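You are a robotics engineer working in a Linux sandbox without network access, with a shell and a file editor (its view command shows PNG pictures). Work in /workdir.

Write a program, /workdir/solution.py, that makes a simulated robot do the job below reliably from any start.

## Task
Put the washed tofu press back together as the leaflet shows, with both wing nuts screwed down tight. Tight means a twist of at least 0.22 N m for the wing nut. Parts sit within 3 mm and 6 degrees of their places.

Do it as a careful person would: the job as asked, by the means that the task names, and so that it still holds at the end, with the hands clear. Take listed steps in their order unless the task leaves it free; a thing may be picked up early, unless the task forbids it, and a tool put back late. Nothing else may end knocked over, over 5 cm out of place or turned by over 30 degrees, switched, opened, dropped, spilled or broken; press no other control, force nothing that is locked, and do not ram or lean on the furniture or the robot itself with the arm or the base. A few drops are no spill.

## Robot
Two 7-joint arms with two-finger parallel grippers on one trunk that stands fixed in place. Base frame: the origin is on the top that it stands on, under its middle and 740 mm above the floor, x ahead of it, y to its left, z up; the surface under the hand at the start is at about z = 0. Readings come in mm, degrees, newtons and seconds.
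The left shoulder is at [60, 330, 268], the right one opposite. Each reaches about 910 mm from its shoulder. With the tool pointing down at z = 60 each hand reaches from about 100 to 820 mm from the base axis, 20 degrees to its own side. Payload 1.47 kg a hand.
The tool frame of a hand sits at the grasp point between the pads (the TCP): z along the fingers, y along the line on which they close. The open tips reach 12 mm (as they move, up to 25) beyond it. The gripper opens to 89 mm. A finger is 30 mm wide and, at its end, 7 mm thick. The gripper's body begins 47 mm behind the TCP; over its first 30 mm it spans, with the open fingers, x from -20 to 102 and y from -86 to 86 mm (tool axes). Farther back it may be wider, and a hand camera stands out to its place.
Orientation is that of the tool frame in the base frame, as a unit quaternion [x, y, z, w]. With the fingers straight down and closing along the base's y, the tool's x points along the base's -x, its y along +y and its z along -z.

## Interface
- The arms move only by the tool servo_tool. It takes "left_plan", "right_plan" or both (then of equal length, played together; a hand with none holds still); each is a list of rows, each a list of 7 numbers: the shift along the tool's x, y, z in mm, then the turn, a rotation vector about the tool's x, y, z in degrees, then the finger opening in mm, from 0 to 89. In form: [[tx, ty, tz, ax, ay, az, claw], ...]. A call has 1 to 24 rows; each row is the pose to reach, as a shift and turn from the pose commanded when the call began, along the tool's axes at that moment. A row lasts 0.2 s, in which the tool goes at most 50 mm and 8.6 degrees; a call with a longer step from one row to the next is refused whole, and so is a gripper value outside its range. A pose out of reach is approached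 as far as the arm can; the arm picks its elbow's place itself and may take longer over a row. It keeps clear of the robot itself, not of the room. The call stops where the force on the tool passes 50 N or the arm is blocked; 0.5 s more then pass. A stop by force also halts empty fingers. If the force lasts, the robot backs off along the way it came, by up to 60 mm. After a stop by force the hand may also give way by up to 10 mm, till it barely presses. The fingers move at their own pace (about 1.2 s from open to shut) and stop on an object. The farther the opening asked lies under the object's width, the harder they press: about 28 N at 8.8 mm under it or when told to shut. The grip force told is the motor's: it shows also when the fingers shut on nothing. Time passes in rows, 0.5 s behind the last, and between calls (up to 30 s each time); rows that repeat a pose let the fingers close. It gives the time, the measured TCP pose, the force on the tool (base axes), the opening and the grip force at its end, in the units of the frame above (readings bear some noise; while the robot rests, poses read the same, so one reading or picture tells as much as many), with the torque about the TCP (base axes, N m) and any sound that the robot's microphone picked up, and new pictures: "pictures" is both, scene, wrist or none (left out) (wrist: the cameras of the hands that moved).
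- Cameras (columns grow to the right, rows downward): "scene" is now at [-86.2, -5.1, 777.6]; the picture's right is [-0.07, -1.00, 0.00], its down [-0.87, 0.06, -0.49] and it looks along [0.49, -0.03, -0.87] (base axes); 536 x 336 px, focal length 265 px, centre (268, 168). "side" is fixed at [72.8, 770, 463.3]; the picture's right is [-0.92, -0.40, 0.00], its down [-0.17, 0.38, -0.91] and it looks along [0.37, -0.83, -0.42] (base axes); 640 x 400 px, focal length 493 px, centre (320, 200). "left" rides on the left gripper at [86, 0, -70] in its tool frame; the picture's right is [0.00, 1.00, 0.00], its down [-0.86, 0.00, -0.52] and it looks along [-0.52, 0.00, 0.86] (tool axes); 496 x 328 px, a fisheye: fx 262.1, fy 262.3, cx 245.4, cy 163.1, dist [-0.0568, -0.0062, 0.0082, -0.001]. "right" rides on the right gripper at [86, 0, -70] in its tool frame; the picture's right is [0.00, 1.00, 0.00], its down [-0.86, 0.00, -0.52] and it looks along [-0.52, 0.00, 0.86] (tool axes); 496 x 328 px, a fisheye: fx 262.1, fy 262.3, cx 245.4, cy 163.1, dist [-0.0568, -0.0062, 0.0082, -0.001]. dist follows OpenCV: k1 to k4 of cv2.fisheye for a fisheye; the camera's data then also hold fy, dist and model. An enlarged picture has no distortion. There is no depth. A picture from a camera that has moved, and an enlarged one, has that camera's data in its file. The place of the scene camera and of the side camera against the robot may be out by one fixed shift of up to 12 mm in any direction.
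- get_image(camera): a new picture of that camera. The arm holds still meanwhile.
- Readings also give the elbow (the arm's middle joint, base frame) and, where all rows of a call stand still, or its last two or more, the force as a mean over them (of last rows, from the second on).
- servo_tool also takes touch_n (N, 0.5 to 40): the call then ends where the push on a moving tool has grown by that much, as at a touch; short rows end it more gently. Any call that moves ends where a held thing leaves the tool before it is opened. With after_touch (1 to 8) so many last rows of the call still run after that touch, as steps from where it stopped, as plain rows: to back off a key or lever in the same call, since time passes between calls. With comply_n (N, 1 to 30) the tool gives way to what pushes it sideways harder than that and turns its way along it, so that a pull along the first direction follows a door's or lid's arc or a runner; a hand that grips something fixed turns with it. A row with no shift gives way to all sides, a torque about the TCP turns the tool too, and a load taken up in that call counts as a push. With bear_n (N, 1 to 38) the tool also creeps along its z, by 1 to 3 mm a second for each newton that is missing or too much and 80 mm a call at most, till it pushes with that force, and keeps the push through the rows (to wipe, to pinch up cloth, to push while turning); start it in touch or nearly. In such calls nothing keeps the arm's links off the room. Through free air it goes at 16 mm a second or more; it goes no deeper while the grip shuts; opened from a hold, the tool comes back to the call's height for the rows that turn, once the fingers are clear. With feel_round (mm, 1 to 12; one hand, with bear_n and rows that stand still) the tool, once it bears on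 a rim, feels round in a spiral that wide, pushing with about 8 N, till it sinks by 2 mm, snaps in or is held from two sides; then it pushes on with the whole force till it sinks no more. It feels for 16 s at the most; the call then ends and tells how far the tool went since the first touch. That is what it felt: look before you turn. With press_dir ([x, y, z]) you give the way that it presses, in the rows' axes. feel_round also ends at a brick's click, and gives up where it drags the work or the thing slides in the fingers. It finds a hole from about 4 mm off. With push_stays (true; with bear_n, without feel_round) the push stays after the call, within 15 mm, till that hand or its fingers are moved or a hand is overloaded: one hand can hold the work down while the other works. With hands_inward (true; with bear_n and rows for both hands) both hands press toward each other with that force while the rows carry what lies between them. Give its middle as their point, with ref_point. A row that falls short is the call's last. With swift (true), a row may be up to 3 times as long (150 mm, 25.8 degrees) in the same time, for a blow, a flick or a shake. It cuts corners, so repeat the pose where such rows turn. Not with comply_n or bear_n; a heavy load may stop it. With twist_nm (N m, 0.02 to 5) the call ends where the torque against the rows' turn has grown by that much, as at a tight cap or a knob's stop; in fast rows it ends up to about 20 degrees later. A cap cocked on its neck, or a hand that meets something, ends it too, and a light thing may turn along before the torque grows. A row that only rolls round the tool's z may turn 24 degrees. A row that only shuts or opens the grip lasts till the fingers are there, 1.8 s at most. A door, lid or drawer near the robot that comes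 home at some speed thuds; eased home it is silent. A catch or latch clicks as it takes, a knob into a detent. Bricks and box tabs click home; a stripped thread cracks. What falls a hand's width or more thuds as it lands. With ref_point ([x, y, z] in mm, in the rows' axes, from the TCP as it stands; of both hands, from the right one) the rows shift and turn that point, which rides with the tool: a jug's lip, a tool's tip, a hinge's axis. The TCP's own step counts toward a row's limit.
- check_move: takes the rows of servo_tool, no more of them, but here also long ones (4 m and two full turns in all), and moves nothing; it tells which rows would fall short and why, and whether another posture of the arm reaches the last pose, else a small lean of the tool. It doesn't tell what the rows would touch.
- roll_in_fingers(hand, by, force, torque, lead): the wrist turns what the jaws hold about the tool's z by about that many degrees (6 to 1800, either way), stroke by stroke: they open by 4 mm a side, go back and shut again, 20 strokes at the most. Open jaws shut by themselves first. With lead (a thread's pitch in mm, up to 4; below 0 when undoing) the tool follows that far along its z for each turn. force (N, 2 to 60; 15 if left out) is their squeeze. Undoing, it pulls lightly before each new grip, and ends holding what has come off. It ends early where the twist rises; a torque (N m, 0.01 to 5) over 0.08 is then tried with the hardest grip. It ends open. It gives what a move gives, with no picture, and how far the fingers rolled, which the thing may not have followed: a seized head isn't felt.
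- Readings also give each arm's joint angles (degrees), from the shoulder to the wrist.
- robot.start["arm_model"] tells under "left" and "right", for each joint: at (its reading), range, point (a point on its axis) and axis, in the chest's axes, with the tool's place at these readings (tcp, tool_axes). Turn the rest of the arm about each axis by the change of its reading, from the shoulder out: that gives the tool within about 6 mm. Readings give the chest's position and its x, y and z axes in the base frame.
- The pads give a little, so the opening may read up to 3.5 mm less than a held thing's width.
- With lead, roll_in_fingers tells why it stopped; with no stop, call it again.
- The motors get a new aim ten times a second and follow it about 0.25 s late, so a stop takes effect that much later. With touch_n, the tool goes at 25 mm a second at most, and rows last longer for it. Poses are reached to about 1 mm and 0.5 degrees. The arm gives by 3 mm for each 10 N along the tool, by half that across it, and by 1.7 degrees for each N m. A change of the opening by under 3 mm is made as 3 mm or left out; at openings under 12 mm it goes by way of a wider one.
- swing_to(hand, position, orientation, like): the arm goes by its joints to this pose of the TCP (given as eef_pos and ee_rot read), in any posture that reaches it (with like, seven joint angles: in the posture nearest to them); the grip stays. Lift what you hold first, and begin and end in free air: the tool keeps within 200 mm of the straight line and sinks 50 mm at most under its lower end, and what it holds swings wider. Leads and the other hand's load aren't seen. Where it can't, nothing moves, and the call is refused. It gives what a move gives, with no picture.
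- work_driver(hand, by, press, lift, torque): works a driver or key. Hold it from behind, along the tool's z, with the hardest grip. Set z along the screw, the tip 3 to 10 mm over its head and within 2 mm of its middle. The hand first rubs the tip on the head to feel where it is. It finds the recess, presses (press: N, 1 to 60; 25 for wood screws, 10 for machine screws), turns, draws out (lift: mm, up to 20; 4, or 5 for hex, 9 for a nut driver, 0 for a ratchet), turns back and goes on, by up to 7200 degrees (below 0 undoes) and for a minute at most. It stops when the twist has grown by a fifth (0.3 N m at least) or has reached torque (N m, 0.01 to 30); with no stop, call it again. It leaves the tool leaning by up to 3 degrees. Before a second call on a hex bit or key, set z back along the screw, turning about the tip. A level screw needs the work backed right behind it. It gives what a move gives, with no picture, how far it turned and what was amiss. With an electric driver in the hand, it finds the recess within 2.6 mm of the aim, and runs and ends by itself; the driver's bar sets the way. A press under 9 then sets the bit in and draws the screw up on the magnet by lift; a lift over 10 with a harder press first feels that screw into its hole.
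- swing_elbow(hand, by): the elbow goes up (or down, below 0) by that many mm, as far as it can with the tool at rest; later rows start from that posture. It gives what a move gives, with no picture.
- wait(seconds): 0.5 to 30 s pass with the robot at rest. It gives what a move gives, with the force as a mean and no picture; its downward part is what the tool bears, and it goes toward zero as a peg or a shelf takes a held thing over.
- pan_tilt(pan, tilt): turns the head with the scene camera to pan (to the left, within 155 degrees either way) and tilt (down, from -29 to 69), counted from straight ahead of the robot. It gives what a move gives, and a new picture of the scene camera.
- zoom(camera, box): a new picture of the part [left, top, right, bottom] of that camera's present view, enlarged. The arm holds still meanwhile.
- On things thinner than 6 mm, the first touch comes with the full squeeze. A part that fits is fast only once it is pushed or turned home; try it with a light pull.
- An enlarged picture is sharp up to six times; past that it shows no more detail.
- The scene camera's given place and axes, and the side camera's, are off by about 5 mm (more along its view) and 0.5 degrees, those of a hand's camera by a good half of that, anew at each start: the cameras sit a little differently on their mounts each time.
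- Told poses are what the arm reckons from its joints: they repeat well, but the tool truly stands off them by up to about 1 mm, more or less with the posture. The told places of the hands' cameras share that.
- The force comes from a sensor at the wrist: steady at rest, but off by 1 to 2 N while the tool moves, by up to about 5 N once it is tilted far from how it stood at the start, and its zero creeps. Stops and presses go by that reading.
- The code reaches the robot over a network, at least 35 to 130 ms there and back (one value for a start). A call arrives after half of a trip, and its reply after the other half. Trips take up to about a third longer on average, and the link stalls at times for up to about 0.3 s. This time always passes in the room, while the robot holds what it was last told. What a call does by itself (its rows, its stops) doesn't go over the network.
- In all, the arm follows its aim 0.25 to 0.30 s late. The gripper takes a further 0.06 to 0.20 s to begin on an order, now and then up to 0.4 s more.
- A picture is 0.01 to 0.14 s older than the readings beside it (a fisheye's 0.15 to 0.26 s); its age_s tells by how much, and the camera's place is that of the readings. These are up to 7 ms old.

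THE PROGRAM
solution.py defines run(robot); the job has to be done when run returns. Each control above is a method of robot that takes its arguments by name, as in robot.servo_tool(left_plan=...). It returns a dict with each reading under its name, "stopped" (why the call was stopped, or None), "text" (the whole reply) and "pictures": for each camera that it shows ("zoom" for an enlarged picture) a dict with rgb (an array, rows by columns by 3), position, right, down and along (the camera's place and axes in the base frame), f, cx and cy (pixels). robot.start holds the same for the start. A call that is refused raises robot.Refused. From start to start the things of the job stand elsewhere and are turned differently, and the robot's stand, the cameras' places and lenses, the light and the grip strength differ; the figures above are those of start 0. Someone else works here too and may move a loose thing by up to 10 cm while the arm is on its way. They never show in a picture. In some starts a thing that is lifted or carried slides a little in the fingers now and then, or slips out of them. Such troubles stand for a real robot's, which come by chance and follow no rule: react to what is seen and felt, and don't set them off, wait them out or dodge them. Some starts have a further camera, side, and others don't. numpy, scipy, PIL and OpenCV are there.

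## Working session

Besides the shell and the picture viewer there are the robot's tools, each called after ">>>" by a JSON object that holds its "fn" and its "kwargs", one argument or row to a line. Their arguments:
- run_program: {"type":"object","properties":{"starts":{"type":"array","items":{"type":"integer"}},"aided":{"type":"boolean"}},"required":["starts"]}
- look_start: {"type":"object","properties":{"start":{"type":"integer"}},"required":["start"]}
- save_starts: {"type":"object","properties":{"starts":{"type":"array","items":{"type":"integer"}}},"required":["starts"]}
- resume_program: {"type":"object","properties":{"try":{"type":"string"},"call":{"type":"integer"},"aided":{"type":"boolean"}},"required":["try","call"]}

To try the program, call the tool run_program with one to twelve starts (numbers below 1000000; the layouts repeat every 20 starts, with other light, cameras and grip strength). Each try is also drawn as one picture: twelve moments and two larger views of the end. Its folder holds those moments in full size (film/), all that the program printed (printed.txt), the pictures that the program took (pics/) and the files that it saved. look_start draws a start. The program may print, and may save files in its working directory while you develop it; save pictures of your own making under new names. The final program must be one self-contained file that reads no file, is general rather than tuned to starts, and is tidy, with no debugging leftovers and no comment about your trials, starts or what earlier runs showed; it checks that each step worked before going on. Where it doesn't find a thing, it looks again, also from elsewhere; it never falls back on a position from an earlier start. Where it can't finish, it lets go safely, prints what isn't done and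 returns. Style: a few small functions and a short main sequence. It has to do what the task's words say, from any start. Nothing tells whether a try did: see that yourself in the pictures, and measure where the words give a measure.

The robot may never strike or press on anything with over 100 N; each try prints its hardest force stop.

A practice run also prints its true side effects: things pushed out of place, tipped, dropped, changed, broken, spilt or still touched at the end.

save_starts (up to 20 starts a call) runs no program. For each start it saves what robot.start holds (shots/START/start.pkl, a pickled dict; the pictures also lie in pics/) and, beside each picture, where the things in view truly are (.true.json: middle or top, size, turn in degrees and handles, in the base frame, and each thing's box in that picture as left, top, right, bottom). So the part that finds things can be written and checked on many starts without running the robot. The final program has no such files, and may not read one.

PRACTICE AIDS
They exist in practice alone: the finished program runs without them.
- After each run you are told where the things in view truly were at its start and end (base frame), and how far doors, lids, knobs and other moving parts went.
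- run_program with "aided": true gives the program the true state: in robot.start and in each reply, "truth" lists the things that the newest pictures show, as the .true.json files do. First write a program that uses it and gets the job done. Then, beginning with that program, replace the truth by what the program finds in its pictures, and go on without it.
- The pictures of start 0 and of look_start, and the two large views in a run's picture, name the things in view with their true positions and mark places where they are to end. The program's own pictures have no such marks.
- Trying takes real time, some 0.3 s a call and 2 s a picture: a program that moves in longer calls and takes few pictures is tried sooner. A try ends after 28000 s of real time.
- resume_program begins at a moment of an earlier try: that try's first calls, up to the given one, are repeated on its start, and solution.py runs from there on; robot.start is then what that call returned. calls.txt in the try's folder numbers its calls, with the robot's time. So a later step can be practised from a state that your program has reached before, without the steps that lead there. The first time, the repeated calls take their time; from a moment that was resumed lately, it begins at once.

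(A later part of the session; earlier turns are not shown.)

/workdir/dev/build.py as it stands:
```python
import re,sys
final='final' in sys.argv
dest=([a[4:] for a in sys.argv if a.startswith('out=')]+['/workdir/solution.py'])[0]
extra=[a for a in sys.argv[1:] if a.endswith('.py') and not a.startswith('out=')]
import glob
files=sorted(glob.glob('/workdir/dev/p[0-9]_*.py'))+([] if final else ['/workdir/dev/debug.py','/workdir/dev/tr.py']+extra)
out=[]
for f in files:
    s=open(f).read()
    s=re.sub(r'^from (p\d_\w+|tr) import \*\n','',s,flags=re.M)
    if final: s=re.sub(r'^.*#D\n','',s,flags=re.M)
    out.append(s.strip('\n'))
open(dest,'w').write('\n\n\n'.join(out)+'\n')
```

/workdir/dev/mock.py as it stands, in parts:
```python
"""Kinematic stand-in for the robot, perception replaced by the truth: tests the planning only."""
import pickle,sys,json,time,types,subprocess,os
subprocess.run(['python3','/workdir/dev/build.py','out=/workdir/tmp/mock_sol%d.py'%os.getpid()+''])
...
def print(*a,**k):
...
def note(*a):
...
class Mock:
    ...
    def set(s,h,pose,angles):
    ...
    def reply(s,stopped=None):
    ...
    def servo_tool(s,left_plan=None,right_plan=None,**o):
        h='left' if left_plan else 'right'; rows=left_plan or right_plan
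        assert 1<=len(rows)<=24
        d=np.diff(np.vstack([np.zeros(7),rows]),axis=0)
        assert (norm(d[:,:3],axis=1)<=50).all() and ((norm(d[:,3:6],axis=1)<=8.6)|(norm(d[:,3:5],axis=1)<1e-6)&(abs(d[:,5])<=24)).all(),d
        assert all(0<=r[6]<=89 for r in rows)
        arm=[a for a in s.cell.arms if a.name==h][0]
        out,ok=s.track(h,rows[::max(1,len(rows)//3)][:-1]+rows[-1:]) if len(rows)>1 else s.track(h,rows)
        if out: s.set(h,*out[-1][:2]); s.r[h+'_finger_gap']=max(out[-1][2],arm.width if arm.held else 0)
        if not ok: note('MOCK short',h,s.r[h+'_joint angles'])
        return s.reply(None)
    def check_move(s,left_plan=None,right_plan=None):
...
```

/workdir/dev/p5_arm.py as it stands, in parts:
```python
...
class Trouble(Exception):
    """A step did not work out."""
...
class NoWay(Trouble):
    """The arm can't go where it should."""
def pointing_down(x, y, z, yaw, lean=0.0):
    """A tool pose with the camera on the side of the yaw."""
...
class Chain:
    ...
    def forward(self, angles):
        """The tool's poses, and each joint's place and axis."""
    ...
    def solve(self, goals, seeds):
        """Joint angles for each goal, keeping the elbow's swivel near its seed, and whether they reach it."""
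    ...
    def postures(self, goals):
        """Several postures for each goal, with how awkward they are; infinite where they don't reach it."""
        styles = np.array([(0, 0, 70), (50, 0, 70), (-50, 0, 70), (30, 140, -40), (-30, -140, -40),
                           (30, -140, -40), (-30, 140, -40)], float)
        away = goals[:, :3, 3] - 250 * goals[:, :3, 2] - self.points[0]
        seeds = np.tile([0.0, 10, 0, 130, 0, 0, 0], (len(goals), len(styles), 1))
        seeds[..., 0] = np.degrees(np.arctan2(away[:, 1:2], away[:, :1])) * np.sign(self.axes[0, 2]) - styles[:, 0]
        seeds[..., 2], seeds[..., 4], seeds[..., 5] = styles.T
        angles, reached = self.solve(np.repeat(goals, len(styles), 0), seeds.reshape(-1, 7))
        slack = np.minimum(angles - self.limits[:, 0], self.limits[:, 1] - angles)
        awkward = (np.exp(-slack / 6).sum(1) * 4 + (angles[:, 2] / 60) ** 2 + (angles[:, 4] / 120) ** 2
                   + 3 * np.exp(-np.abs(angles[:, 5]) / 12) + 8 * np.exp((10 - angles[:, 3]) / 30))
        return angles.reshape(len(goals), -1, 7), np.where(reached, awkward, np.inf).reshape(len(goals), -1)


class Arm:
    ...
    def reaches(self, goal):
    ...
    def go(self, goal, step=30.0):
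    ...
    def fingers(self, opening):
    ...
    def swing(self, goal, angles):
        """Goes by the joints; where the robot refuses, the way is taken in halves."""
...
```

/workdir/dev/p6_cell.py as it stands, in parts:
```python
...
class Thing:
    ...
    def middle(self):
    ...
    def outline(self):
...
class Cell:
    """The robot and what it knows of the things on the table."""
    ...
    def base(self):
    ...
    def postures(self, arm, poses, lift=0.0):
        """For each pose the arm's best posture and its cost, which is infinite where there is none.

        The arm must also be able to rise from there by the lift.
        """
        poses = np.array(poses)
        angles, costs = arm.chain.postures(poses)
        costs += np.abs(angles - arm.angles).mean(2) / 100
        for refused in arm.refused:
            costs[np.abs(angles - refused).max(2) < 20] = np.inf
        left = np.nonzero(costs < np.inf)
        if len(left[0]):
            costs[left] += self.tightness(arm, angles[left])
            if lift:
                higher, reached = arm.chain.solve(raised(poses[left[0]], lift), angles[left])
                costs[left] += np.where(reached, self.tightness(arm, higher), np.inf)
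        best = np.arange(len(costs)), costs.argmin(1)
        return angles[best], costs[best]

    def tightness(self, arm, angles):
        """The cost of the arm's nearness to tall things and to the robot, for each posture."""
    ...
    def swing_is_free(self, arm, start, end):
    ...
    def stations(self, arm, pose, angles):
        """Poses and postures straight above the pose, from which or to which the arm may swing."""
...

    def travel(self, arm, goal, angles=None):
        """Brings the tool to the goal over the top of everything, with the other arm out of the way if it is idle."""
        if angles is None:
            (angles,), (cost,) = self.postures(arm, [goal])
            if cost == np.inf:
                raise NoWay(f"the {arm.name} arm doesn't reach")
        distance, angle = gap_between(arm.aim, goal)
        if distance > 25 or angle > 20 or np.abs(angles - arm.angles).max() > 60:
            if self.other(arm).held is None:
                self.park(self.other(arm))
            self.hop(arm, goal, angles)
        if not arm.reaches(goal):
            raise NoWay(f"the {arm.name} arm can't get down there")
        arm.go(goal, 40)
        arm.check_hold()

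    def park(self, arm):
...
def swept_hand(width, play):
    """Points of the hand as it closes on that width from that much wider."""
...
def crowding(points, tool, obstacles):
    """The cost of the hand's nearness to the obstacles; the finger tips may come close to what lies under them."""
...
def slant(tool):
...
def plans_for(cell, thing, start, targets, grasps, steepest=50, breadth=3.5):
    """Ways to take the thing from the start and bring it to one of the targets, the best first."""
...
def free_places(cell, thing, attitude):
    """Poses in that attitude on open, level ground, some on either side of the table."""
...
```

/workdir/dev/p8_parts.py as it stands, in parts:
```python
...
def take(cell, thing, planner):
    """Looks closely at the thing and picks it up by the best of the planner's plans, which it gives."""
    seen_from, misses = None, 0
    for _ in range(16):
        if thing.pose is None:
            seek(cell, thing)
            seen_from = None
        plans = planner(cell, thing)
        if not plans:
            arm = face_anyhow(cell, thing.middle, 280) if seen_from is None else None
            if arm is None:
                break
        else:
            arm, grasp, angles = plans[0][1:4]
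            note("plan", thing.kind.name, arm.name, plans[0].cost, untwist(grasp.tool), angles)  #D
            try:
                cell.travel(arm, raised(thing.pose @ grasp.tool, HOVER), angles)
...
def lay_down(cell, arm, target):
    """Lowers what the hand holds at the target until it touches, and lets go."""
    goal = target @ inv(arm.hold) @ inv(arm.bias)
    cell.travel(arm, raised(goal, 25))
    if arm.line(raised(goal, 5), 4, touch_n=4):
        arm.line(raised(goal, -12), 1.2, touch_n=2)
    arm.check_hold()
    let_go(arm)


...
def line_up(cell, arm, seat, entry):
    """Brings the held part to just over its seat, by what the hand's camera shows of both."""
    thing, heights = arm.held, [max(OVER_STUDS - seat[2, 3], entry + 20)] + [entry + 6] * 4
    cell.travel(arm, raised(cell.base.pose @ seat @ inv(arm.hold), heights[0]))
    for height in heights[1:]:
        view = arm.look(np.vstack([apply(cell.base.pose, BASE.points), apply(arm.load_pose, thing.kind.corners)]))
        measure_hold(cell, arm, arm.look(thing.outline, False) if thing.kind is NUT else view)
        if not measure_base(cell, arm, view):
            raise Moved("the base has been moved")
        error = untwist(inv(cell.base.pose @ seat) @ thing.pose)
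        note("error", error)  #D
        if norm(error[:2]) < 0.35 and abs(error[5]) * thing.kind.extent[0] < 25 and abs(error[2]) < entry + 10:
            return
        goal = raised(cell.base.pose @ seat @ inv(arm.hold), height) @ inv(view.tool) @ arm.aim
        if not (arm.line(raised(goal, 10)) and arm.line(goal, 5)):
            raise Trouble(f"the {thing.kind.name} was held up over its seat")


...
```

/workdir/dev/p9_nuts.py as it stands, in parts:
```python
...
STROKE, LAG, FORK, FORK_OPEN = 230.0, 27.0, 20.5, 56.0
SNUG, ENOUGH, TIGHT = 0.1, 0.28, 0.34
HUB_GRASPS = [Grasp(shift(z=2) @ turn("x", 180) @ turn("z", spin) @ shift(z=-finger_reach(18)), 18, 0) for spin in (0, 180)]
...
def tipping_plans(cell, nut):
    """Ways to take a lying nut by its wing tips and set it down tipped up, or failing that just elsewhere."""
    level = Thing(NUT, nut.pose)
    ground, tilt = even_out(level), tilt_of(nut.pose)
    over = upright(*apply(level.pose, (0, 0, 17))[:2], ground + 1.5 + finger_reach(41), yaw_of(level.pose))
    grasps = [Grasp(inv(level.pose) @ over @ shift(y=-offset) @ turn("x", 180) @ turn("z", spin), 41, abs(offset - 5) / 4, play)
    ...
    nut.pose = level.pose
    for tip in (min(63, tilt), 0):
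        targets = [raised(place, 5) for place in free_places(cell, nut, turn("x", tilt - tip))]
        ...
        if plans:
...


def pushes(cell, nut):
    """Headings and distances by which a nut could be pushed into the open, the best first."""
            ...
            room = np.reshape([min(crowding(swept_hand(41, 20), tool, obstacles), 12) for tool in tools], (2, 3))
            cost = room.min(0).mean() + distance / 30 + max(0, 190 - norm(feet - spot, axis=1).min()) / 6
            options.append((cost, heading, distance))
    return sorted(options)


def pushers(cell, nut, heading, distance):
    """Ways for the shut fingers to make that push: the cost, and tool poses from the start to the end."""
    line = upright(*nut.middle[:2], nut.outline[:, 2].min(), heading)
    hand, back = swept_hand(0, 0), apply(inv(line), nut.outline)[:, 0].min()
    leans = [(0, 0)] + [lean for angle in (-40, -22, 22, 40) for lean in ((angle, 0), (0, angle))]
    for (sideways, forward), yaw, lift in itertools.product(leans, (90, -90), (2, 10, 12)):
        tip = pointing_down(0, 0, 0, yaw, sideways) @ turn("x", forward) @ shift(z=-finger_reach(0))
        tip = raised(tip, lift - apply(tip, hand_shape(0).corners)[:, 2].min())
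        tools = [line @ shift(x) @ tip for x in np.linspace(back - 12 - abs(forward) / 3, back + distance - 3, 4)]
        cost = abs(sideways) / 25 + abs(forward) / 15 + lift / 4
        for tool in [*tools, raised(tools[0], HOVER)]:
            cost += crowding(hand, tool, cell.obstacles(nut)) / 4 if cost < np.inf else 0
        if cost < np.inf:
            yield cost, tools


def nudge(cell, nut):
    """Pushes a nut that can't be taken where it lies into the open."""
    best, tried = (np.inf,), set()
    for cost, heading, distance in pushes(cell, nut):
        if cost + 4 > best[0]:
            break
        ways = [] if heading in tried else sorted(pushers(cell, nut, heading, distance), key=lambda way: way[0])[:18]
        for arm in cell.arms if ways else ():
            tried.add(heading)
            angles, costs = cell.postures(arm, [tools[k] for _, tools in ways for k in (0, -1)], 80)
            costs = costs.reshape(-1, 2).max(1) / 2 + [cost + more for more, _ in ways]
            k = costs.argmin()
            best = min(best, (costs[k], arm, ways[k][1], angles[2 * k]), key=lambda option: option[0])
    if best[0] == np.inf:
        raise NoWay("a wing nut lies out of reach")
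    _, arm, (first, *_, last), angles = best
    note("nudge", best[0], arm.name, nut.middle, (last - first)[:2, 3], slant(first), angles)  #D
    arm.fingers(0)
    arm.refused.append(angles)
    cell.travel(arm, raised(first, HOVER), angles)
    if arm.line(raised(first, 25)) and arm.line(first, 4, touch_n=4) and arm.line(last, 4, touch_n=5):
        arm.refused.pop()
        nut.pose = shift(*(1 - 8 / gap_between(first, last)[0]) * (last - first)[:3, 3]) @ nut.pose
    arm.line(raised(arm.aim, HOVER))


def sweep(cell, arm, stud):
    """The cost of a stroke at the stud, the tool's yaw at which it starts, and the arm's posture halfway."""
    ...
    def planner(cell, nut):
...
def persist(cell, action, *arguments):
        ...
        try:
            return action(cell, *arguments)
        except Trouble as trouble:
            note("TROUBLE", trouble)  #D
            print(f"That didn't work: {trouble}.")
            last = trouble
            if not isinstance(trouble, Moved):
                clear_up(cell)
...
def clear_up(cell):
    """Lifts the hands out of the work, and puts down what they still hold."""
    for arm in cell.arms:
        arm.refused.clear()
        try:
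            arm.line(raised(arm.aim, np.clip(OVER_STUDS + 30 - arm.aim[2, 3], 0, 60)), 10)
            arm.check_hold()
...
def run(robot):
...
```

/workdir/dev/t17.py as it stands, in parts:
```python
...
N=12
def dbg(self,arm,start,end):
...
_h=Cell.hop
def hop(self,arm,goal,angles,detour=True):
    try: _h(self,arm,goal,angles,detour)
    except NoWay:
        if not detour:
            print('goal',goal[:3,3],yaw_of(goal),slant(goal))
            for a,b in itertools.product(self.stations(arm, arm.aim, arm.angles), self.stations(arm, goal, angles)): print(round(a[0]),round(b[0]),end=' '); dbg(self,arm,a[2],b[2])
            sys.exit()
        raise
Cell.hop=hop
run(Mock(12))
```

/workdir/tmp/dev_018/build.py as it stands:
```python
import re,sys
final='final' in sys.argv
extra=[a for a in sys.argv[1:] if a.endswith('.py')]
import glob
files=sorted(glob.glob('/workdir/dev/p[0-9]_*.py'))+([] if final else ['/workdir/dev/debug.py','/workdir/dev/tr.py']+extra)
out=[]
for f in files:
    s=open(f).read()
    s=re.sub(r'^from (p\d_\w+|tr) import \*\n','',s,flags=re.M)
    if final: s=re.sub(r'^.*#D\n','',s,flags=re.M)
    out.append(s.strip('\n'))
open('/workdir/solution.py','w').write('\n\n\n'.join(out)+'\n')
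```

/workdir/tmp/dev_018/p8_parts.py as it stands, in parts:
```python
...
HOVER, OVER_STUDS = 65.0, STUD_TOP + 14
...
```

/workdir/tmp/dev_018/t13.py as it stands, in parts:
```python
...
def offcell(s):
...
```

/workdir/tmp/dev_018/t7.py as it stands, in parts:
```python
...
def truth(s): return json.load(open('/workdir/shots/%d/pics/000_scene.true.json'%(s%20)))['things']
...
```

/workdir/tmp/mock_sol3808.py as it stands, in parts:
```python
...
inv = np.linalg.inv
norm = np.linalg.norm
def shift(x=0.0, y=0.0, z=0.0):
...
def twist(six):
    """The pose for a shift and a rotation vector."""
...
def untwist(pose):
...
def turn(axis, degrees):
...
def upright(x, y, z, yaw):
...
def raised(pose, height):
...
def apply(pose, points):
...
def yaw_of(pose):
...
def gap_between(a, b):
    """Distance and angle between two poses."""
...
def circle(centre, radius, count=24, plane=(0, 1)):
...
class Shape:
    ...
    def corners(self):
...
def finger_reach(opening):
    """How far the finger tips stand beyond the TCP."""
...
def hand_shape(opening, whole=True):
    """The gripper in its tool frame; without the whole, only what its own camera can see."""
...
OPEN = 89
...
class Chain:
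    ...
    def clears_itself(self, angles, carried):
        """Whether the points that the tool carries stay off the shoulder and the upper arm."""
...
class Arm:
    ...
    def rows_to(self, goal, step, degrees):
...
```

```bash
cd /workdir/dev; python3 - <<'E'
s=open('p6_cell.py').read()
a=s.index('    def hop'); b=s.index('    def travel')
s=s[:a]+'''    def routes(self, arm, goal, angles):
        """A pose above the hand, one above the goal and the postures from one to the other: the direct ways first."""
        ways = list(itertools.product(self.stations(arm, arm.aim, arm.angles), self.stations(arm, goal, angles)))
        ways.sort(key=lambda way: way[0][0] + way[1][0])
        yield from ((start, end, [before, after]) for (_, start, before), (_, end, after) in ways)
        halts = []
        for pose, seed in ((arm.aim, arm.angles), (goal, angles)):
            poses = np.array([pointing_down(360, y, z, yaw_of(pose)) for z in (220, 330)
                              for y in (arm.shoulder[1], np.clip(pose[1, 3], -400, 400), arm.shoulder[1] / 3)])
            postures, reached = arm.chain.solve(poses, np.tile(seed, (len(poses), 1)))
            halts.append(list(postures[reached]))
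        for between in [[halt] for halt in halts[0] + halts[1]] + list(itertools.product(*halts)):
            yield from ((start, end, [before, *between, after]) for (_, start, before), (_, end, after) in ways)

    def hop(self, arm, goal, angles):
        """Rises, swings over to the goal in the given posture, and stays above it."""
        free = functools.cache(lambda before, after: self.swing_is_free(arm, np.array(before), np.array(after)))
        rises = functools.cache(lambda lift: lift < 3 or arm.reaches(raised(arm.aim, lift)))
        for start, end, postures in self.routes(arm, goal, angles):
            lift, stops = start[2, 3] - arm.aim[2, 3], [tuple(posture) for posture in postures]
            if all(map(free, stops, stops[1:])) and rises(lift):
                if lift >= 3:
                    arm.go(start, 40)
                for halt in postures[1:-1]:
                    arm.swing(arm.chain.forward(halt[None])[0][0], halt)
                return arm.swing(end, postures[-1])
        raise NoWay(f"the {arm.name} arm has no free way")

'''+s[b:]
s=s.replace('''            costs[np.abs(angles - refused).max(2) < 20] = np.inf''','''            costs[np.abs(angles - refused).max(2) < 20] += 8''')
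s=s.replace('''    def travel(self, arm, goal, angles=None):
        """Brings the tool to the goal over the top of everything, with the other arm out of the way if it is idle."""
        if angles is None:
            (angles,), (cost,) = self.postures(arm, [goal])
''','''    def travel(self, arm, goal, angles=None, descent=0.0):
        """Brings the tool to the goal over the top of everything, in a posture that suits the descent from there."""
        if angles is None:
            (angles,), (cost,) = self.postures(arm, [raised(goal, -descent)], descent)
''')
open('p6_cell.py','w').write(s)

s=open('p5_arm.py').read()
s=s.replace('''+ 3 * np.exp(-np.abs(angles[:, 5]) / 12) + 8 * np.exp((10 - angles[:, 3]) / 30))''','''+ 3 * np.exp(-np.abs(angles[:, 5]) / 12) + 8 * np.exp((10 - angles[:, 3]) / 30)
                   + np.exp((angles[:, 3] - 163) / 6) + 3 * (angles[:, 5] < 0))''')
open('p5_arm.py','w').write(s)

s=open('p8_parts.py').read()
s=s.replace('''    cell.travel(arm, raised(goal, 25))''','''    cell.travel(arm, raised(goal, 25), descent=25)''')
s=s.replace('''    thing, heights = arm.held, [max(OVER_STUDS - seat[2, 3], entry + 20)] + [entry + 6] * 4
    cell.travel(arm, raised(cell.base.pose @ seat @ inv(arm.hold), heights[0]))
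    for height in heights[1:]:
''','''    thing, height = arm.held, max(OVER_STUDS - seat[2, 3], entry + 20)
    cell.travel(arm, raised(cell.base.pose @ seat @ inv(arm.hold), height), descent=height - entry)
    for _ in range(4):
''').replace("inv(arm.hold), height) @ inv(view.tool)","inv(arm.hold), entry + 6) @ inv(view.tool)")
open('p8_parts.py','w').write(s)

s=open('p9_nuts.py').read()
a=s.index('def pushers'); b=s.index('def sweep')
s=s[:a]+'''def pushers(cell, nut, heading, distance):
    """Ways for the shut fingers to make that push: the cost, and the tool's poses at the start and the end."""
    line = upright(*nut.middle[:2], nut.outline[:, 2].min(), heading)
    hand, back, obstacles = swept_hand(0, 0), apply(inv(line), nut.outline)[:, 0].min(), cell.obstacles(nut)
    leans = [(0, 0, 0)] + [lean for angle in (20, 36) for lean in circle((0, 0, 0), angle, 8)]
    for lean, yaw in itertools.product(leans, (90, -90)):
        tip = twist([0, 0, 0, *lean]) @ pointing_down(0, 0, finger_reach(0), yaw)
        tip = raised(tip, -apply(tip, hand_shape(0).corners)[:, 2].min())
        for lift in (2, 10, 12):
            tools = [line @ shift(x, 0, lift) @ tip for x in np.linspace(back - 12 - abs(lean[1]) / 3, back + distance - 3, 4)]
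            cost = abs(lean[0]) / 25 + abs(lean[1]) / 15 + lift / 4
            for tool in [*tools, raised(tools[0], HOVER)]:
                cost += crowding(hand, tool, obstacles) / 4 if cost < np.inf else 0
            if cost < np.inf:
                yield cost, tools[0], tools[-1]
                break


def nudge(cell, nut):
    """Pushes a nut that can't be taken where it lies into the open."""
    best, tried = (np.inf,), set()
    for cost, heading, distance in pushes(cell, nut):
        if cost + 4 > best[0]:
            break
        ways = [] if heading in tried else list(pushers(cell, nut, heading, distance))
        for arm in cell.arms if ways else ():
            tried.add(heading)
            angles, costs = cell.postures(arm, [first for _, first, _ in ways], 80)
            ends, reached = arm.chain.solve(np.array([last for *_, last in ways]), angles)
            costs += np.where(reached, cell.tightness(arm, ends), np.inf) + [cost + way[0] for way in ways]
            k = costs.argmin()
            best = min(best, (costs[k], arm, angles[k], *ways[k][1:]), key=lambda option: option[0])
    if best[0] == np.inf:
        raise Trouble("a wing nut lies out of reach")
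    _, arm, angles, first, last = best
    note("nudge", best[0], arm.name, nut.middle, (last - first)[:2, 3], slant(first), angles)  #D
    arm.fingers(0)
    arm.refused.append(angles)
    cell.travel(arm, raised(first, HOVER), angles)
    if arm.line(raised(first, 25)) and arm.line(first, 4, touch_n=4) and arm.line(last, 4, touch_n=5):
        arm.refused.pop()
        nut.pose = shift(*(1 - 8 / gap_between(first, last)[0]) * (last - first)[:3, 3]) @ nut.pose
    arm.line(raised(arm.aim, HOVER))


'''+s[b:]
s=s.replace('''            cost = room.min(0).mean() + distance / 30 + max(0, 190 - norm(feet - spot, axis=1).min()) / 6
''','''            cramped = max(0, 170 - norm(feet - spot, axis=1).min()) + max(0, 130 - spot[0])
            cost = room.min(0).mean() + distance / 30 + cramped / 8
''')
s=s.replace('''        try:
            return action(cell, *arguments)
        except Trouble as trouble:''','''        try:
            action(cell, *arguments)
            for arm in cell.arms:
                arm.refused.clear()
            return
        except Trouble as trouble:''').replace('''    for arm in cell.arms:
        arm.refused.clear()
        try:
            arm.line''','''    for arm in cell.arms:
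        try:
            arm.line''')
open('p9_nuts.py','w').write(s)
s=open('mock.py').read()
s=s.replace("note('MOCK short',h,s.r[h+'_joint angles'])","note('MOCK short',h,np.array(s.r[h+'_joint angles']),[f.name for f in traceback.extract_stack()[-6:-2]])").replace("subprocess,os","subprocess,os,traceback")
open('mock.py','w').write(s)
E
cat > runmock.sh <<'E'
export OMP_NUM_THREADS=1 OPENBLAS_NUM_THREADS=1
cd /workdir/dev; rm -f /workdir/tmp/mk_*.txt /workdir/tmp/mock_sol*.py
echo "$@" | tr ' ' '\n' | xargs -P2 -I{} sh -c 'python3 ${MOCK:-mock.py} {} > /workdir/tmp/mk_{}.txt 2>&1'
for n in "$@"; do cat /workdir/tmp/mk_$n.txt; done
E
bash runmock.sh 1 2 5 6 9 15 16 7
```

```text
1 cpu 173 calls 415 slr:l13 lol:l4 lol:l4 shl:l8 shl:l8 lid:r5 crr:r3 wit:l12 wit:l5 wit:l7 wit:r16 wit:r24 wit:r32 wit:r40 wit:r48 wit:r56 wit:r64 wit:r72 wit:r18 wit:r5
     nudge 9.19 left [200 403 9.00] [-42 73] 36.00 [-22 -1.31 0.02 157 5.45 60 3.84]
     refused out of reach
     nudge 5.26 right [264 -361 17.00] [-31 0.00] 20.00 [-5.82 -2.01 0.16 155 -2.64 47 -94]
2 cpu 71 calls 336 slr:l13 lol:r4 lol:l3 shl:l8 shl:r8 lid:r4 crr:r3 wit:r23 wit:r4 wit:l18 wit:r4
     nudge 15.65 left [57 227 9.00] [82 -69] 36.00 [130 25 32 154 151 -45 -119]
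5 cpu 110 calls 372 slr:l8 lol:l4 lol:l4 shl:l8 shl:l9 lid:r4 crr:r3 wit:l16 wit:l11 wit:l4 wit:r18 wit:r6
     nudge 18.60 left [79 231 9.00] [73 -27] 36.00 [112 26 32 151 153 -46 -119]
     TROUBLE the left arm has no free way
     nudge 19.04 right [79 231 9.00] [65 -24] 36.00 [45 39 49 124 -109 34 -72]
     TROUBLE the right arm has no free way
     nudge 21.76 left [79 231 9.00] [65 -24] 36.00 [105 -12.34 -0.01 171 -3.77 57 -2.32]
     refused out of reach
6 cpu 96 calls 371 slr:l16 lol:l4 lol:l3 shl:l7 shl:l8 lid:r5 crr:r3 wit:l18 wit:l5 wit:l4 wit:r18 wit:r5
     nudge 13.61 left [174 276 9.00] [-14.59 -83] 36.00 [10.65 -5.89 0.00 164 0.45 57 0.29]
     nudge 9.63 right [161 201 9.00] [-4.17 24] 20.00 [39 37 50 118 -66 52 -58]
9 cpu 59 calls 328 slr:l14 lol:l4 lol:l4 shl:l7 shl:r8 lid:r5 crr:r3 wit:l7 wit:l4 wit:l15 wit:r5
15 cpu 143 calls 474 slr:l9 lol:l4 lol:l3 shl:l7 shl:l8 lid:l5 crr:r3 wit:r10 wit:l5 wit:r16 wit:r16 wit:r24 wit:r25 wit:r32 wit:r32 wit:r40 wit:r41 wit:r20 wit:r5
     nudge 11.90 left [166 322 9.00] [19.80 -112] 36.00 [-9.79 -9.34 -0.00 168 0.15 57 0.09]
     MOCK short right [63 -7.20 -44 152 171 -34 146] ['start_nut', 'take', 'pick', 'line']
     MOCK short right [-33 -7.21 44 152 -171 -34 122] ['start_nut', 'take', 'pick', 'line']
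     nudge 5.79 right [252 -287 17.00] [-12.00 21] 36.00 [14.99 4.66 -0.03 149 -9.99 62 -7.48]
16 cpu 69 calls 342 slr:r6 lol:l4 lol:l3 shl:r8 shl:r8 lid:r4 crr:r3 wit:r15 wit:r4 wit:l20 wit:r4
     nudge 11.70 right [90 237 9.00] [93 -34] 36.00 [43 39 49 123 -110 33 -73]
7 cpu 130 calls 381 slr:r9 lol:l3 lol:r3 shl:r7 shl:r8 lid:r4 crr:r3 wit:r9 wit:r4 wit:r16 wit:r25 wit:r32 wit:r41 wit:r48 wit:r57 wit:r64 wit:r73 wit:r19 wit:r4
     refused out of reach
     nudge 5.33 right [255 -431 17.00] [-18.39 -15.43] 36.00 [-32 7.73 0.04 145 11.87 62 9.22]
```

```bash
cd /workdir/dev; python3 - <<'E'
s=open('p9_nuts.py').read()
a=s.index("    for tip in (min(63, tilt), 0):"); b=s.index("def pushes")
s=s[:a]+'''    targets = [raised(place, 5) for place in free_places(cell, nut, turn("x", max(0, tilt - 63)))]
    plans = plans_for(cell, nut, nut.pose, targets, grasps, 70)
    if not plans or plans[0].cost > DETOUR + 5:
        targets = [raised(place, 5) for place in free_places(cell, nut, turn("x", tilt)) if place[0, 2] > 0.4]
        plans += [plan._replace(cost=plan.cost + DETOUR) for plan in plans_for(cell, nut, nut.pose, targets, grasps)]
    return sorted(plans, key=lambda plan: plan.cost)


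'''+s[b:]
s=s.replace("SNUG, ENOUGH, TIGHT","DETOUR = 8\nSNUG, ENOUGH, TIGHT")
s=s.replace("or failing that just elsewhere","or first at a handier place")
open('p9_nuts.py','w').write(s)
s=open('p8_parts.py').read()
s=s.replace('''        plans = planner(cell, thing)
        if not plans:''','''        plans = [plan for plan in planner(cell, thing) if plan.cost < 60]
        if not plans:''')
open('p8_parts.py','w').write(s)
s=open('t17.py').read()
s=s.replace("N=12","N=5").replace("run(Mock(12))","STEPS=[]; run(Mock(5))").replace("def hop(self,arm,goal,angles,detour=True)","def hop(self,arm,goal,angles)").replace("_h(self,arm,goal,angles,detour)","_h(self,arm,goal,angles)").replace("if not detour:","if True:")
s=s.replace("for a,b in itertools.product(self.stations(arm, arm.aim, arm.angles), self.stations(arm, goal, angles)): print(round(a[0]),round(b[0]),end=' '); dbg(self,arm,a[2],b[2])","""h=pointing_down(360,0,330,yaw_of(goal)); h=arm.chain.solve(h[None],angles[None])[0][0]
            for b in self.stations(arm, goal, angles): print(round(b[0]),end=' '); dbg(self,arm,b[2],b[2]); dbg(self,arm,h,b[2])
            dbg(self,arm,arm.angles,h)""").replace("            sys.exit()\n","")
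open('t17.py','w').write(s)
E
OMP_NUM_THREADS=1 timeout 300 python3 t17.py | cut -c1-190 | head -24
```

```text
(no output)
```

```bash
cd /workdir/dev; sed -i 's/STEPS=\[\]; //' t17.py; (OMP_NUM_THREADS=1 timeout 400 python3 -u t17.py | cut -c1-190 | head -24) & (OMP_NUM_THREADS=1 python3 mock.py 1 15 7); wait
```

```text
goal [ 28.9  238.47  95.73] -103.97344733686563 36.0
38 [ 107.    2.   32.  152.  168.  -62. -142.] [ 107.    2.   32.  152.  168.  -62. -142.] True 60 [105, 25, 12] [25, 25]
[ 30.  29.  31.  65. 166. -90. 134.] [ 107.    2.   32.  152.  168.  -62. -142.] True -26 [105, 25, -34] [25, 25]
[129. -90. -36. 169. -36.  99.  43.] [ 30.  29.  31.  65. 166. -90. 134.] True 60 [154, 25, -12] [25, 25]
goal [ 44.91 228.21  95.41] -109.99999999999999 36.0
38 [ 43.  18.  50. 127. -81.  24. -91.] [ 43.  18.  50. 127. -81.  24. -91.] True 47 [105, 25, 8] [25, 25]
[ -42.   33.  111.  106.  -31.   88. -177.] [ 43.  18.  50. 127. -81.  24. -91.] True 47 [105, 25, 8] [25, 25]
103 [  42.    6.   50.  129.  -54.   21. -112.] [  42.    6.   50.  129.  -54.   21. -112.] True 23 [170, 25, 8] [25, 25]
[ -42.   33.  111.  106.  -31.   88. -177.] [  42.    6.   50.  129.  -54.   21. -112.] True 23 [163, 25, 8] [25, 25]
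163 [  42.   -4.   51.  128.  -28.   24. -133.] [  42.   -4.   51.  128.  -28.   24. -133.] True -1 [230, 25, 6] [25, 25]
[ -42.   33.  111.  106.  -31.   88. -177.] [  42.   -4.   51.  128.  -28.   24. -133.] True -1 [186, 25, 6] [25, 25]
233 [  43.  -11.   50.  122.  -11.   33. -148.] [  43.  -11.   50.  122.  -11.   33. -148.] True -14 [300, 25, 8] [25, 25]
[ -42.   33.  111.  106.  -31.   88. -177.] [  43.  -11.   50.  122.  -11.   33. -148.] True -14 [213, 25, 3] [25, 25]
[-98. -13.  -0. 128.  -0.  64. -39.] [ -42.   33.  111.  106.  -31.   88. -177.] True 60 [149, 25, 25] [25, 25]
1 cpu 233 calls 415 slr:l13 lol:l4 lol:l4 shl:l8 shl:l8 lid:r5 crr:r3 wit:l20 wit:l5 wit:l7 wit:r16 wit:r22 wit:r24 wit:r30 wit:r32 wit:r38 wit:r40 wit:r46 wit:r18 wit:r5
     nudge 9.19 left [200 403 9.00] [-42 73] 36.00 [-22 -1.31 0.02 157 5.45 60 3.84]
     refused out of reach
     nudge 5.26 right [264 -361 17.00] [-31 0.00] 20.00 [-5.51 -2.00 -0.16 155 -2.66 47 86]
15 cpu 228 calls 474 slr:l9 lol:l4 lol:l3 shl:l7 shl:l8 lid:l5 crr:r3 wit:r10 wit:l5 wit:r16 wit:r16 wit:r23 wit:r23 wit:r25 wit:r24 wit:r31 wit:r31 wit:r20 wit:r5
     nudge 11.90 left [166 322 9.00] [19.80 -112] 36.00 [-9.79 -9.34 -0.00 168 0.15 57 0.09]
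     MOCK short right [63 -7.20 -44 152 171 -34 146] ['start_nut', 'take', 'pick', 'line']
     MOCK short right [-33 -7.21 44 152 -171 -34 122] ['start_nut', 'take', 'pick', 'line']
     MOCK short right [-33 -7.21 44 152 -171 -34 -58] ['start_nut', 'take', 'pick', 'line']
     MOCK short right [63 -7.20 -44 152 171 -34 -34] ['start_nut', 'take', 'pick', 'line']
     nudge 5.60 right [252 -287 17.00] [-12.00 21] 36.00 [14.99 4.66 -0.03 149 -9.99 62 -7.48]
7 cpu 82 calls 355 slr:r9 lol:l3 lol:r3 shl:r7 shl:r8 lid:r4 crr:r3 wit:r9 wit:r4 wit:r16 wit:r19 wit:r6 wit:l4
     refused out of reach
```

```bash
cd /workdir/dev; cat > x5.py <<'E'
def run(robot):
    cell=Cell(robot); cell.things=[]
    arm=cell.arms[1]; print(arm.chain.limits.T)
    cell.park(cell.arms[0])
    for lean in (0,20):
      for yaw in (0,60,110,150,-60,-110,-150):
        P=lambda r,z: shift(60+r,-330,z)@turn('y',lean)@pointing_down(0,0,0,yaw)
        g=P(330,200); cell.travel(arm,g)
        rs=list(range(300,79,-10))
        rows=[[*untwist(inv(arm.aim)@P(r,35)),89] for r in rs]
        t=robot.check_move(right_plan=np.array(rows).tolist())['text']
        goals=np.array([P(r,35) for r in rs]); q=arm.angles; mine=None
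        for r,gl in zip(rs,goals):
            a,ok=arm.chain.solve(gl[None],q[None]); q=a[0]
            if not ok[0] or not arm.chain.clears_itself(a,hand_shape(OPEN).corners[::2])[0]: mine=(r,bool(ok[0]),q.round()); break
        note(lean,yaw,'mine',mine,'|',t[:330])
E
python3 build.py x5.py
```

```text
(no output)
```

>>> {"fn": "run_program", "kwargs": {
  "starts": [0]
}}

```text
start 0: the program ran to its end; ended at 60 s after 57 calls; force stops 0; side effects: none; picture: runs/019_start0/film.png
truly, at the start (base frame, mm): tofu press base middle [351.0, -34.0, 68.0], turned 34.0 degrees; slotted floor middle [187.0, 252.0, 11.0], turned 85.0 degrees; long side wall middle [363.0, 275.0, 38.0], turned -92.0 degrees; short end wall middle [292.0, -261.0, 36.0], turned 0.0 degrees; long side wall middle [443.0, 272.0, 38.0], turned -92.0 degrees; short end wall middle [292.0, -326.0, 36.0], turned 0.0 degrees; pressing lid middle [382.0, -452.0, 41.0], turned -103.0 degrees; cross bar middle [484.0, -462.0, 20.0], turned 77.0 degrees; wing nut middle [172.0, 116.0, 9.0], turned 171.0 degrees; wing nut middle [246.0, -458.0, 17.0], turned 178.0 degrees; tofu press leaflet middle [622.0, -40.0, 133.0], turned -90.0 degrees; second tofu press board middle [357.0, -357.0, 9.0], turned -90.0 degrees; first tofu press board middle [348.0, 276.0, 9.0], turned -92.0 degrees
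truly, at the end (base frame, mm): tofu press base middle [351.0, -34.0, 68.0], turned 34.0 degrees; slotted floor middle [187.0, 252.0, 11.0], turned 85.0 degrees; long side wall middle [363.0, 275.0, 38.0], turned -92.0 degrees; short end wall middle [292.0, -261.0, 36.0], turned 0.0 degrees; long side wall middle [443.0, 272.0, 38.0], turned -92.0 degrees; short end wall middle [292.0, -326.0, 36.0], turned 0.0 degrees; pressing lid middle [382.0, -452.0, 41.0], turned -103.0 degrees; cross bar middle [484.0, -462.0, 20.0], turned 77.0 degrees; wing nut middle [172.0, 116.0, 9.0], turned 171.0 degrees; wing nut middle [246.0, -458.0, 17.0], turned 178.0 degrees; second tofu press board middle [357.0, -357.0, 9.0], turned -90.0 degrees; tofu press leaflet middle [622.0, -40.0, 133.0], turned -90.0 degrees
[[-171. -112. -171.    1. -171.  -91. -171.]
 [ 171.  114.  171.  177.  171.  174.  171.]]
```

```bash
cd /workdir; cat runs/019_start0/log.txt | cut -c1-420; python3 -c "
import pickle;s=pickle.load(open('/workdir/shots/0/start.pkl','rb'));print(s['arm_model']['right']['range'])"
```

```text
0 0 mine (220, False, array([  0., -25.,  -1., 177.,  -1.,  26.,   0.])) | right hand would fall short: row 15, 16, 17, 18, 19, 20, 21, 22, 23 (row 15: joint 2, 4 at its end (1 is at the shoulder); short by 11.0 mm and 1.0 degrees; no clear posture reaches the last pose from here)
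0 60 mine (220, False, array([  1., -25.,  -2., 177.,  -2.,  26., -59.])) | right hand would fall short: row 14, 15, 16, 17, 18, 19, 20, 21, 22, 23 (row 14: joint 4 at its end (1 is at the shoulder); short by 10.0 mm and 0.0 degrees; no clear posture reaches the last pose from here)
0 110 mine (220, False, array([   3.,  -25.,   -5.,  177.,   -4.,   26., -107.])) | right hand would fall short: row 14, 15, 16, 17, 18, 19, 20, 21, 22, 23 (row 14: joint 4 at its end (1 is at the shoulder); short by 10.0 mm and 0.0 degrees; no clear posture reaches the last pose from here)
0 150 mine (220, False, array([   3.,  -25.,   -4.,  177.,   -4.,   26., -147.])) | right hand would fall short: row 15, 16, 17, 18, 19, 20, 21, 22, 23 (row 15: joint 2, 4 at its end (1 is at the shoulder); short by 10.0 mm and 1.0 degrees; no clear posture reaches the last pose from here)
0 -60 mine (220, False, array([ -1., -25.,   2., 177.,   2.,  26.,  59.])) | right hand would fall short: row 14, 15, 16, 17, 18, 19, 20, 21, 22, 23 (row 14: joint 4 at its end (1 is at the shoulder); short by 10.0 mm and 0.0 degrees; no clear posture reaches the last pose from here)
0 -110 mine (220, False, array([ -4., -25.,   6., 177.,   6.,  26., 107.])) | right hand would fall short: row 14, 15, 16, 17, 18, 19, 20, 21, 22, 23 (row 14: joint 4 at its end (1 is at the shoulder); short by 10.0 mm and 0.0 degrees; no clear posture reaches the last pose from here)
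0 -150 mine (220, False, array([ -4., -25.,   6., 177.,   6.,  26., 146.])) | right hand would fall short: row 11, 12, 13, 14, 15, 16, 17, 18, 19, 20, 21, 22, 23 (row 11: joint 4 at its end (1 is at the shoulder); short by 8.0 mm and 0.0 degrees; no clear posture reaches the last pose from here)
20 0 mine (130, False, array([  1., -29.,  -2., 177.,  -1.,  50.,   1.])) | right hand would fall short: row 22, 23 (row 22: the arm would meet the robot's body; short by 8.0 mm and 0.0 degrees; no clear posture reaches the last pose from here)
20 60 mine (130, False, array([  5., -29.,  -6., 177.,  -4.,  51., -57.])) | right hand would fall short: row 18, 19, 20, 21, 22, 23 (row 18: the arm would meet the robot's body; short by 6.0 mm and 0.0 degrees; no clear posture reaches the last pose from here)
20 110 mine (130, False, array([   1.,  -29.,   -1.,  177.,   -1.,   50., -109.])) | right hand would fall short: row 18, 19, 20, 21, 22, 23 (row 18: the arm would meet the robot's body; short by 9.0 mm and 0.0 degrees; no clear posture reaches the last pose from here)
20 150 mine (130, False, array([   4.,  -29.,   -5.,  177.,   -3.,   51., -148.])) | right hand would fall short: row 20, 21, 22, 23 (row 20: joint 4 at its end (1 is at the shoulder); short by 10.0 mm and 0.0 degrees; no clear posture reaches the last pose from here)
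20 -60 mine (130, False, array([ -2., -29.,   2., 177.,   2.,  50.,  59.])) | right hand would fall short: row 18, 19, 20, 21, 22, 23 (row 18: the arm would meet the robot's body; short by 6.0 mm and 0.0 degrees; no clear posture reaches the last pose from here)
20 -110 mine (130, False, array([ -4., -29.,   6., 177.,   4.,  51., 107.])) | right hand would fall short: row 18, 19, 20, 21, 22, 23 (row 18: the arm would meet the robot's body; short by 9.0 mm and 0.0 degrees; no clear posture reaches the last pose from here)
20 -150 mine (130, False, array([ -1., -29.,   1., 177.,   1.,  50., 149.])) | right hand would fall short: row 19, 20, 21, 22, 23 (row 19: the arm would meet the robot's body; short by 4.0 mm and 0.0 degrees; no clear posture reaches the last pose from here)
[[-175.0, 175.0], [-116.0, 118.0], [-175.0, 175.0], [-3.0, 181.0], [-175.0, 175.0], [-95.0, 178.0], [-175.0, 175.0]]
```

```bash
cd /workdir/dev; cat > t18.py <<'E'
from t13 import *
cell=offcell(0); cell.things=[]
arm=cell.arms[1]
for r in (220,200,180,160,140):
    g=pointing_down(60+r,-330,36,0)
    seeds=np.array([[-s*f,10,s,150,j5,j6,0] for s,f,j5,j6 in ((50,1,0,70),(70,1,40,50),(90,.7,60,50),(110,.5,60,60),(-70,1,-40,50),(-90,.7,-60,50),(30,1,140,-40),(50,1,140,-40),(70,1,140,-40),(50,1,-140,-40),(80,1,-140,-40))],float)
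    a,ok=arm.chain.solve(np.tile(g,(len(seeds),1,1)),seeds)
    h,ok2=arm.chain.solve(np.tile(raised(g,110),(len(seeds),1,1)),a)
    print(r)
    for k in np.flatnonzero(ok): print('  ',k,a[k].round(),cell.tightness(arm,a[k:k+1]).round(1),ok2[k],h[k].round(),cell.tightness(arm,h[k:k+1]).round(1))
E
python3 t18.py
```

```text
220
   0 [-34. -32.  50. 176.  46.  34. -29.] [1.6] True [-45. -66.  44. 167.  41.  76. -36.] [0.7]
   1 [-48. -45.  69. 174.  63.  47. -41.] [0.4] True [-59. -80.  53. 165.  52.  89. -47.] [inf]
   2 [-128.   52.  107.  173.  -68.   54.   44.] [0.2] True [-118.   84.  126.  165.  -54.   93.   49.] [0.1]
   3 [-135.   40.  116.  175.  -58.   43.   37.] [0.7] True [-124.   77.  129.  165.  -50.   86.   44.] [0.2]
   4 [ 48. -45. -69. 174. -63.  47.  41.] [0.4] True [ 59. -80. -53. 165. -52.  89.  47.] [0.1]
   5 [ 128.   52. -107.  173.   68.   54.  -44.] [1.8] True [ 118.   84. -126.  165.   54.   93.  -49.] [inf]
   6 [ -40.    6.   43.  150.  171.  -26. -169.] [0.] True [  34.  -14.  -29.  144.  171.  -48. -168.] [0.]
   7 [ -47.    7.   51.  150.  168.  -27. -166.] [0.] True [  34.  -14.  -29.  144.  171.  -48. -168.] [0.]
   8 [ -75.   29.   92.  156.  127.  -38. -117.] [0.] True [ -91.   46.  118.  150.  135.  -65. -120.] [0.]
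   9 [-104.  -39.   86.  158. -118.  -46.  107.] [0.] True [ -93.  -52.   62.  151. -132.  -69.  115.] [0.]
   10 [-109.  -16.   98.  152. -147.  -30.  140.] [0.] True [ -86.  -42.   61.  149. -139.  -62.  125.] [0.]
200
   2 [-132.   62.  106.  177.  -73.   63.   44.] [0.4] True [-119.   91.  128.  167.  -53.   99.   51.] [inf]
   5 [ 132.   62. -106.  177.   73.   63.  -44.] [inf] True [ 119.   91. -128.  167.   53.   99.  -51.] [inf]
   6 [ -69.    4.   72.  154.  171.  -25. -169.] [0.] True [ -92.   51.  122.  154.  134.  -68. -116.] [inf]
   7 [ -69.    4.   72.  154.  171.  -25. -169.] [0.] True [ -92.   51.  122.  154.  135.  -67. -116.] [inf]
   8 [ -80.   36.   99.  161.  120.  -42. -108.] [0.] True [ -89.   55.  122.  155.  132.  -70. -112.] [inf]
   9 [-100.  -33.   81.  161. -123.  -40.  110.] [0.] True [ -90.  -53.   58.  154. -133.  -69.  113.] [inf]
   10 [-101.   -8.   94.  154. -161.  -26.  156.] [0.] True [ -85.  -47.   57.  153. -137.  -65.  120.] [inf]
180
   8 [ -87.   29.  105.  164.  128.  -36. -114.] [inf] True [ -93.   55.  126.  158.  135.  -69. -112.] [inf]
   9 [ -94.  -30.   75.  164. -127.  -37.  112.] [inf] True [ -87.  -55.   54.  158. -135.  -70.  112.] [inf]
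160
   6 [  38.   -6.  -34.  161.  171.  -24. -168.] [0.2] True [  42.  -30.  -29.  156.  162.  -52. -152.] [0.2]
   7 [  38.   -6.  -34.  161.  171.  -24. -168.] [0.2] True [  42.  -30.  -29.  156.  162.  -52. -152.] [0.2]
   8 [  38.   -6.  -34.  161.  171.  -24. -168.] [0.2] True [  42.  -30.  -29.  156.  162.  -52. -152.] [0.2]
   9 [ -88.  -31.   68.  168. -128.  -36.  110.] [inf] True [ -85.  -58.   50.  162. -137.  -71.  109.] [inf]
140
   6 [  27.  -10.  -22.  165.  171.  -24. -167.] [0.5] True [  30.  -32.  -19.  159.  167.  -52. -159.] [0.5]
   7 [  27.  -10.  -22.  165.  171.  -24. -167.] [0.5] True [  30.  -32.  -19.  159.  167.  -52. -159.] [0.5]
   8 [  27.  -10.  -22.  165.  171.  -24. -167.] [0.5] True [  30.  -32.  -19.  159.  167.  -52. -159.] [0.5]
   9 [ -85.  -34.   62.  173. -126.  -38.  106.] [inf] True [ -85.  -62.   46.  165. -139.  -73.  106.] [inf]
```

```bash
cd /workdir/dev; cat > x5.py <<'E'
def run(robot):
    cell=Cell(robot); cell.things=[]
    arm=cell.arms[1]
    cell.park(cell.arms[0])
    for r in (210,185,160,140):
      for yaw in (0,50,110,170,-70):
        g=pointing_down(60+r*0.5,-330-r*0.866,36,yaw-60)
        (a,),(c,)=cell.postures(arm,[g],110)
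        if c==np.inf: note(r,yaw,'none'); continue
        t0=arm.reply['t']
        try:
            cell.travel(arm,raised(g,75),a)
            t=robot.check_move(right_plan=np.array(arm.rows_to(g,15,8)[0]).tolist())['text']
            note(r,yaw,c,a,arm.angles,'dt',arm.reply['t']-t0,'|',t[:130])
            cell.travel(arm,pointing_down(400,-280,150,0))
        except Trouble as e: note(r,yaw,c,a,e)
E
python3 build.py x5.py
```

```text
(no output)
```

>>> {"fn": "run_program", "kwargs": {
  "starts": [0]
}}

```text
start 0: the program ran to its end; ended at 193 s after 146 calls; force stops 0; side effects: none; picture: runs/020_start0/film.png
truly, at the start (base frame, mm): tofu press base middle [351.0, -34.0, 68.0], turned 34.0 degrees; slotted floor middle [187.0, 252.0, 11.0], turned 85.0 degrees; long side wall middle [363.0, 275.0, 38.0], turned -92.0 degrees; short end wall middle [292.0, -261.0, 36.0], turned 0.0 degrees; long side wall middle [443.0, 272.0, 38.0], turned -92.0 degrees; short end wall middle [292.0, -326.0, 36.0], turned 0.0 degrees; pressing lid middle [382.0, -452.0, 41.0], turned -103.0 degrees; cross bar middle [484.0, -462.0, 20.0], turned 77.0 degrees; wing nut middle [172.0, 116.0, 9.0], turned 171.0 degrees; wing nut middle [246.0, -458.0, 17.0], turned 178.0 degrees; tofu press leaflet middle [622.0, -40.0, 133.0], turned -90.0 degrees; second tofu press board middle [357.0, -357.0, 9.0], turned -90.0 degrees; first tofu press board middle [348.0, 276.0, 9.0], turned -92.0 degrees
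truly, at the end (base frame, mm): tofu press base middle [351.0, -34.0, 68.0], turned 34.0 degrees; slotted floor middle [187.0, 252.0, 11.0], turned 85.0 degrees; long side wall middle [363.0, 275.0, 38.0], turned -92.0 degrees; short end wall middle [292.0, -261.0, 36.0], turned 0.0 degrees; long side wall middle [443.0, 272.0, 38.0], turned -92.0 degrees; short end wall middle [292.0, -326.0, 36.0], turned 0.0 degrees; pressing lid middle [382.0, -452.0, 41.0], turned -103.0 degrees; cross bar middle [561.0, -523.0, 8.0], turned 75.0 degrees; wing nut middle [172.0, 116.0, 9.0], turned 171.0 degrees; wing nut middle [246.0, -458.0, 17.0], turned 178.0 degrees; second tofu press board middle [357.0, -357.0, 9.0], turned -90.0 degrees
```

```bash
cd /workdir; cat runs/020_start0/log.txt | sed 's/\.[0-9][0-9]//g' | cut -c1-220
```

```text
210 0 7 [42 -34 -84 159 122 -41 -111] [31 -47 -66 155 130 -61 -115] dt 9 | every row is in reach
210 50 11 [-8 4 -55 152 -171 -26 119] [-91 -11 28 149 -173 -41 121] dt 5 | every row is in reach
210 110 11 [-8 4 -55 152 -171 -26 59] [-92 -11 28 149 -172 -41 60] dt 5 | every row is in reach
210 170 11 [-8 4 -55 152 -171 -26 -1] [-90 -10 27 149 -173 -41 0] dt 5 | every row is in reach
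210 -70 11 [-8 4 -55 152 -171 -26 -121] [-97 -11 32 149 -171 -41 -122] dt 5 | every row is in reach
185 0 7 [33 -23 -77 161 135 -32 -123] [25 -45 -60 159 134 -58 -116] dt 5 | every row is in reach
185 50 none
185 110 12 [16 -3 -73 156 171 -25 82] [14 -34 -55 157 144 -51 120] dt 5 | every row is in reach
185 170 12 [16 -3 -73 157 171 -25 22] [16 -36 -55 158 141 -52 63] dt 4 | every row is in reach
185 -70 12 [16 -3 -73 156 171 -25 -98] [17 -37 -56 158 141 -52 -56] dt 4 | every row is in reach
160 0 8 [16 -16 -62 164 147 -28 -135] [16 -44 -51 163 139 -56 -120] dt 5 | every row is in reach
160 50 11 [-21 -6 -35 161 171 -24 142] [-20 -25 -29 159 163 -44 156] dt 5 | every row is in reach
160 110 11 [-21 -6 -35 161 171 -24 82] [-19 -24 -30 159 162 -44 96] dt 5 | every row is in reach
160 170 none
160 -70 11 [-21 -6 -35 161 171 -24 -97] [-12 -27 -35 160 159 -45 -79] dt 5 | every row is in reach
140 0 10 [8 -19 -52 168 146 -28 -131] [10 -45 -44 166 143 -55 -121] dt 6 | every row is in reach
140 50 11 [-24 -10 -30 166 167 -24 148] [-21 -29 -27 163 162 -45 158] dt 6 | every row is in reach
swing refused [6 -18 2 149 0 49 7] [-19 -31 -28 162 161 -47 100]
swing refused [-6 -24 -12 155 83 1 52] [-19 -31 -28 162 161 -47 100]
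swing refused [-13 -28 -19 159 122 -23 76] [-19 -31 -28 162 161 -47 100]
swing refused [-16 -29 -24 161 142 -35 88] [-19 -31 -28 162 161 -47 100]
140 110 11 [-24 -10 -30 166 167 -24 89] the right arm finds no way: it found no way there; nothing moved
140 170 none
swing refused [-16 -30 -24 160 142 -36 87] [-9 -34 -33 163 156 -49 -72]
140 -70 10 [-14 -11 -37 166 163 -25 -85] the right arm finds no way: it found no way there; nothing moved
```

```bash
cd /workdir/dev; python3 build.py
```

```text
(no output)
```

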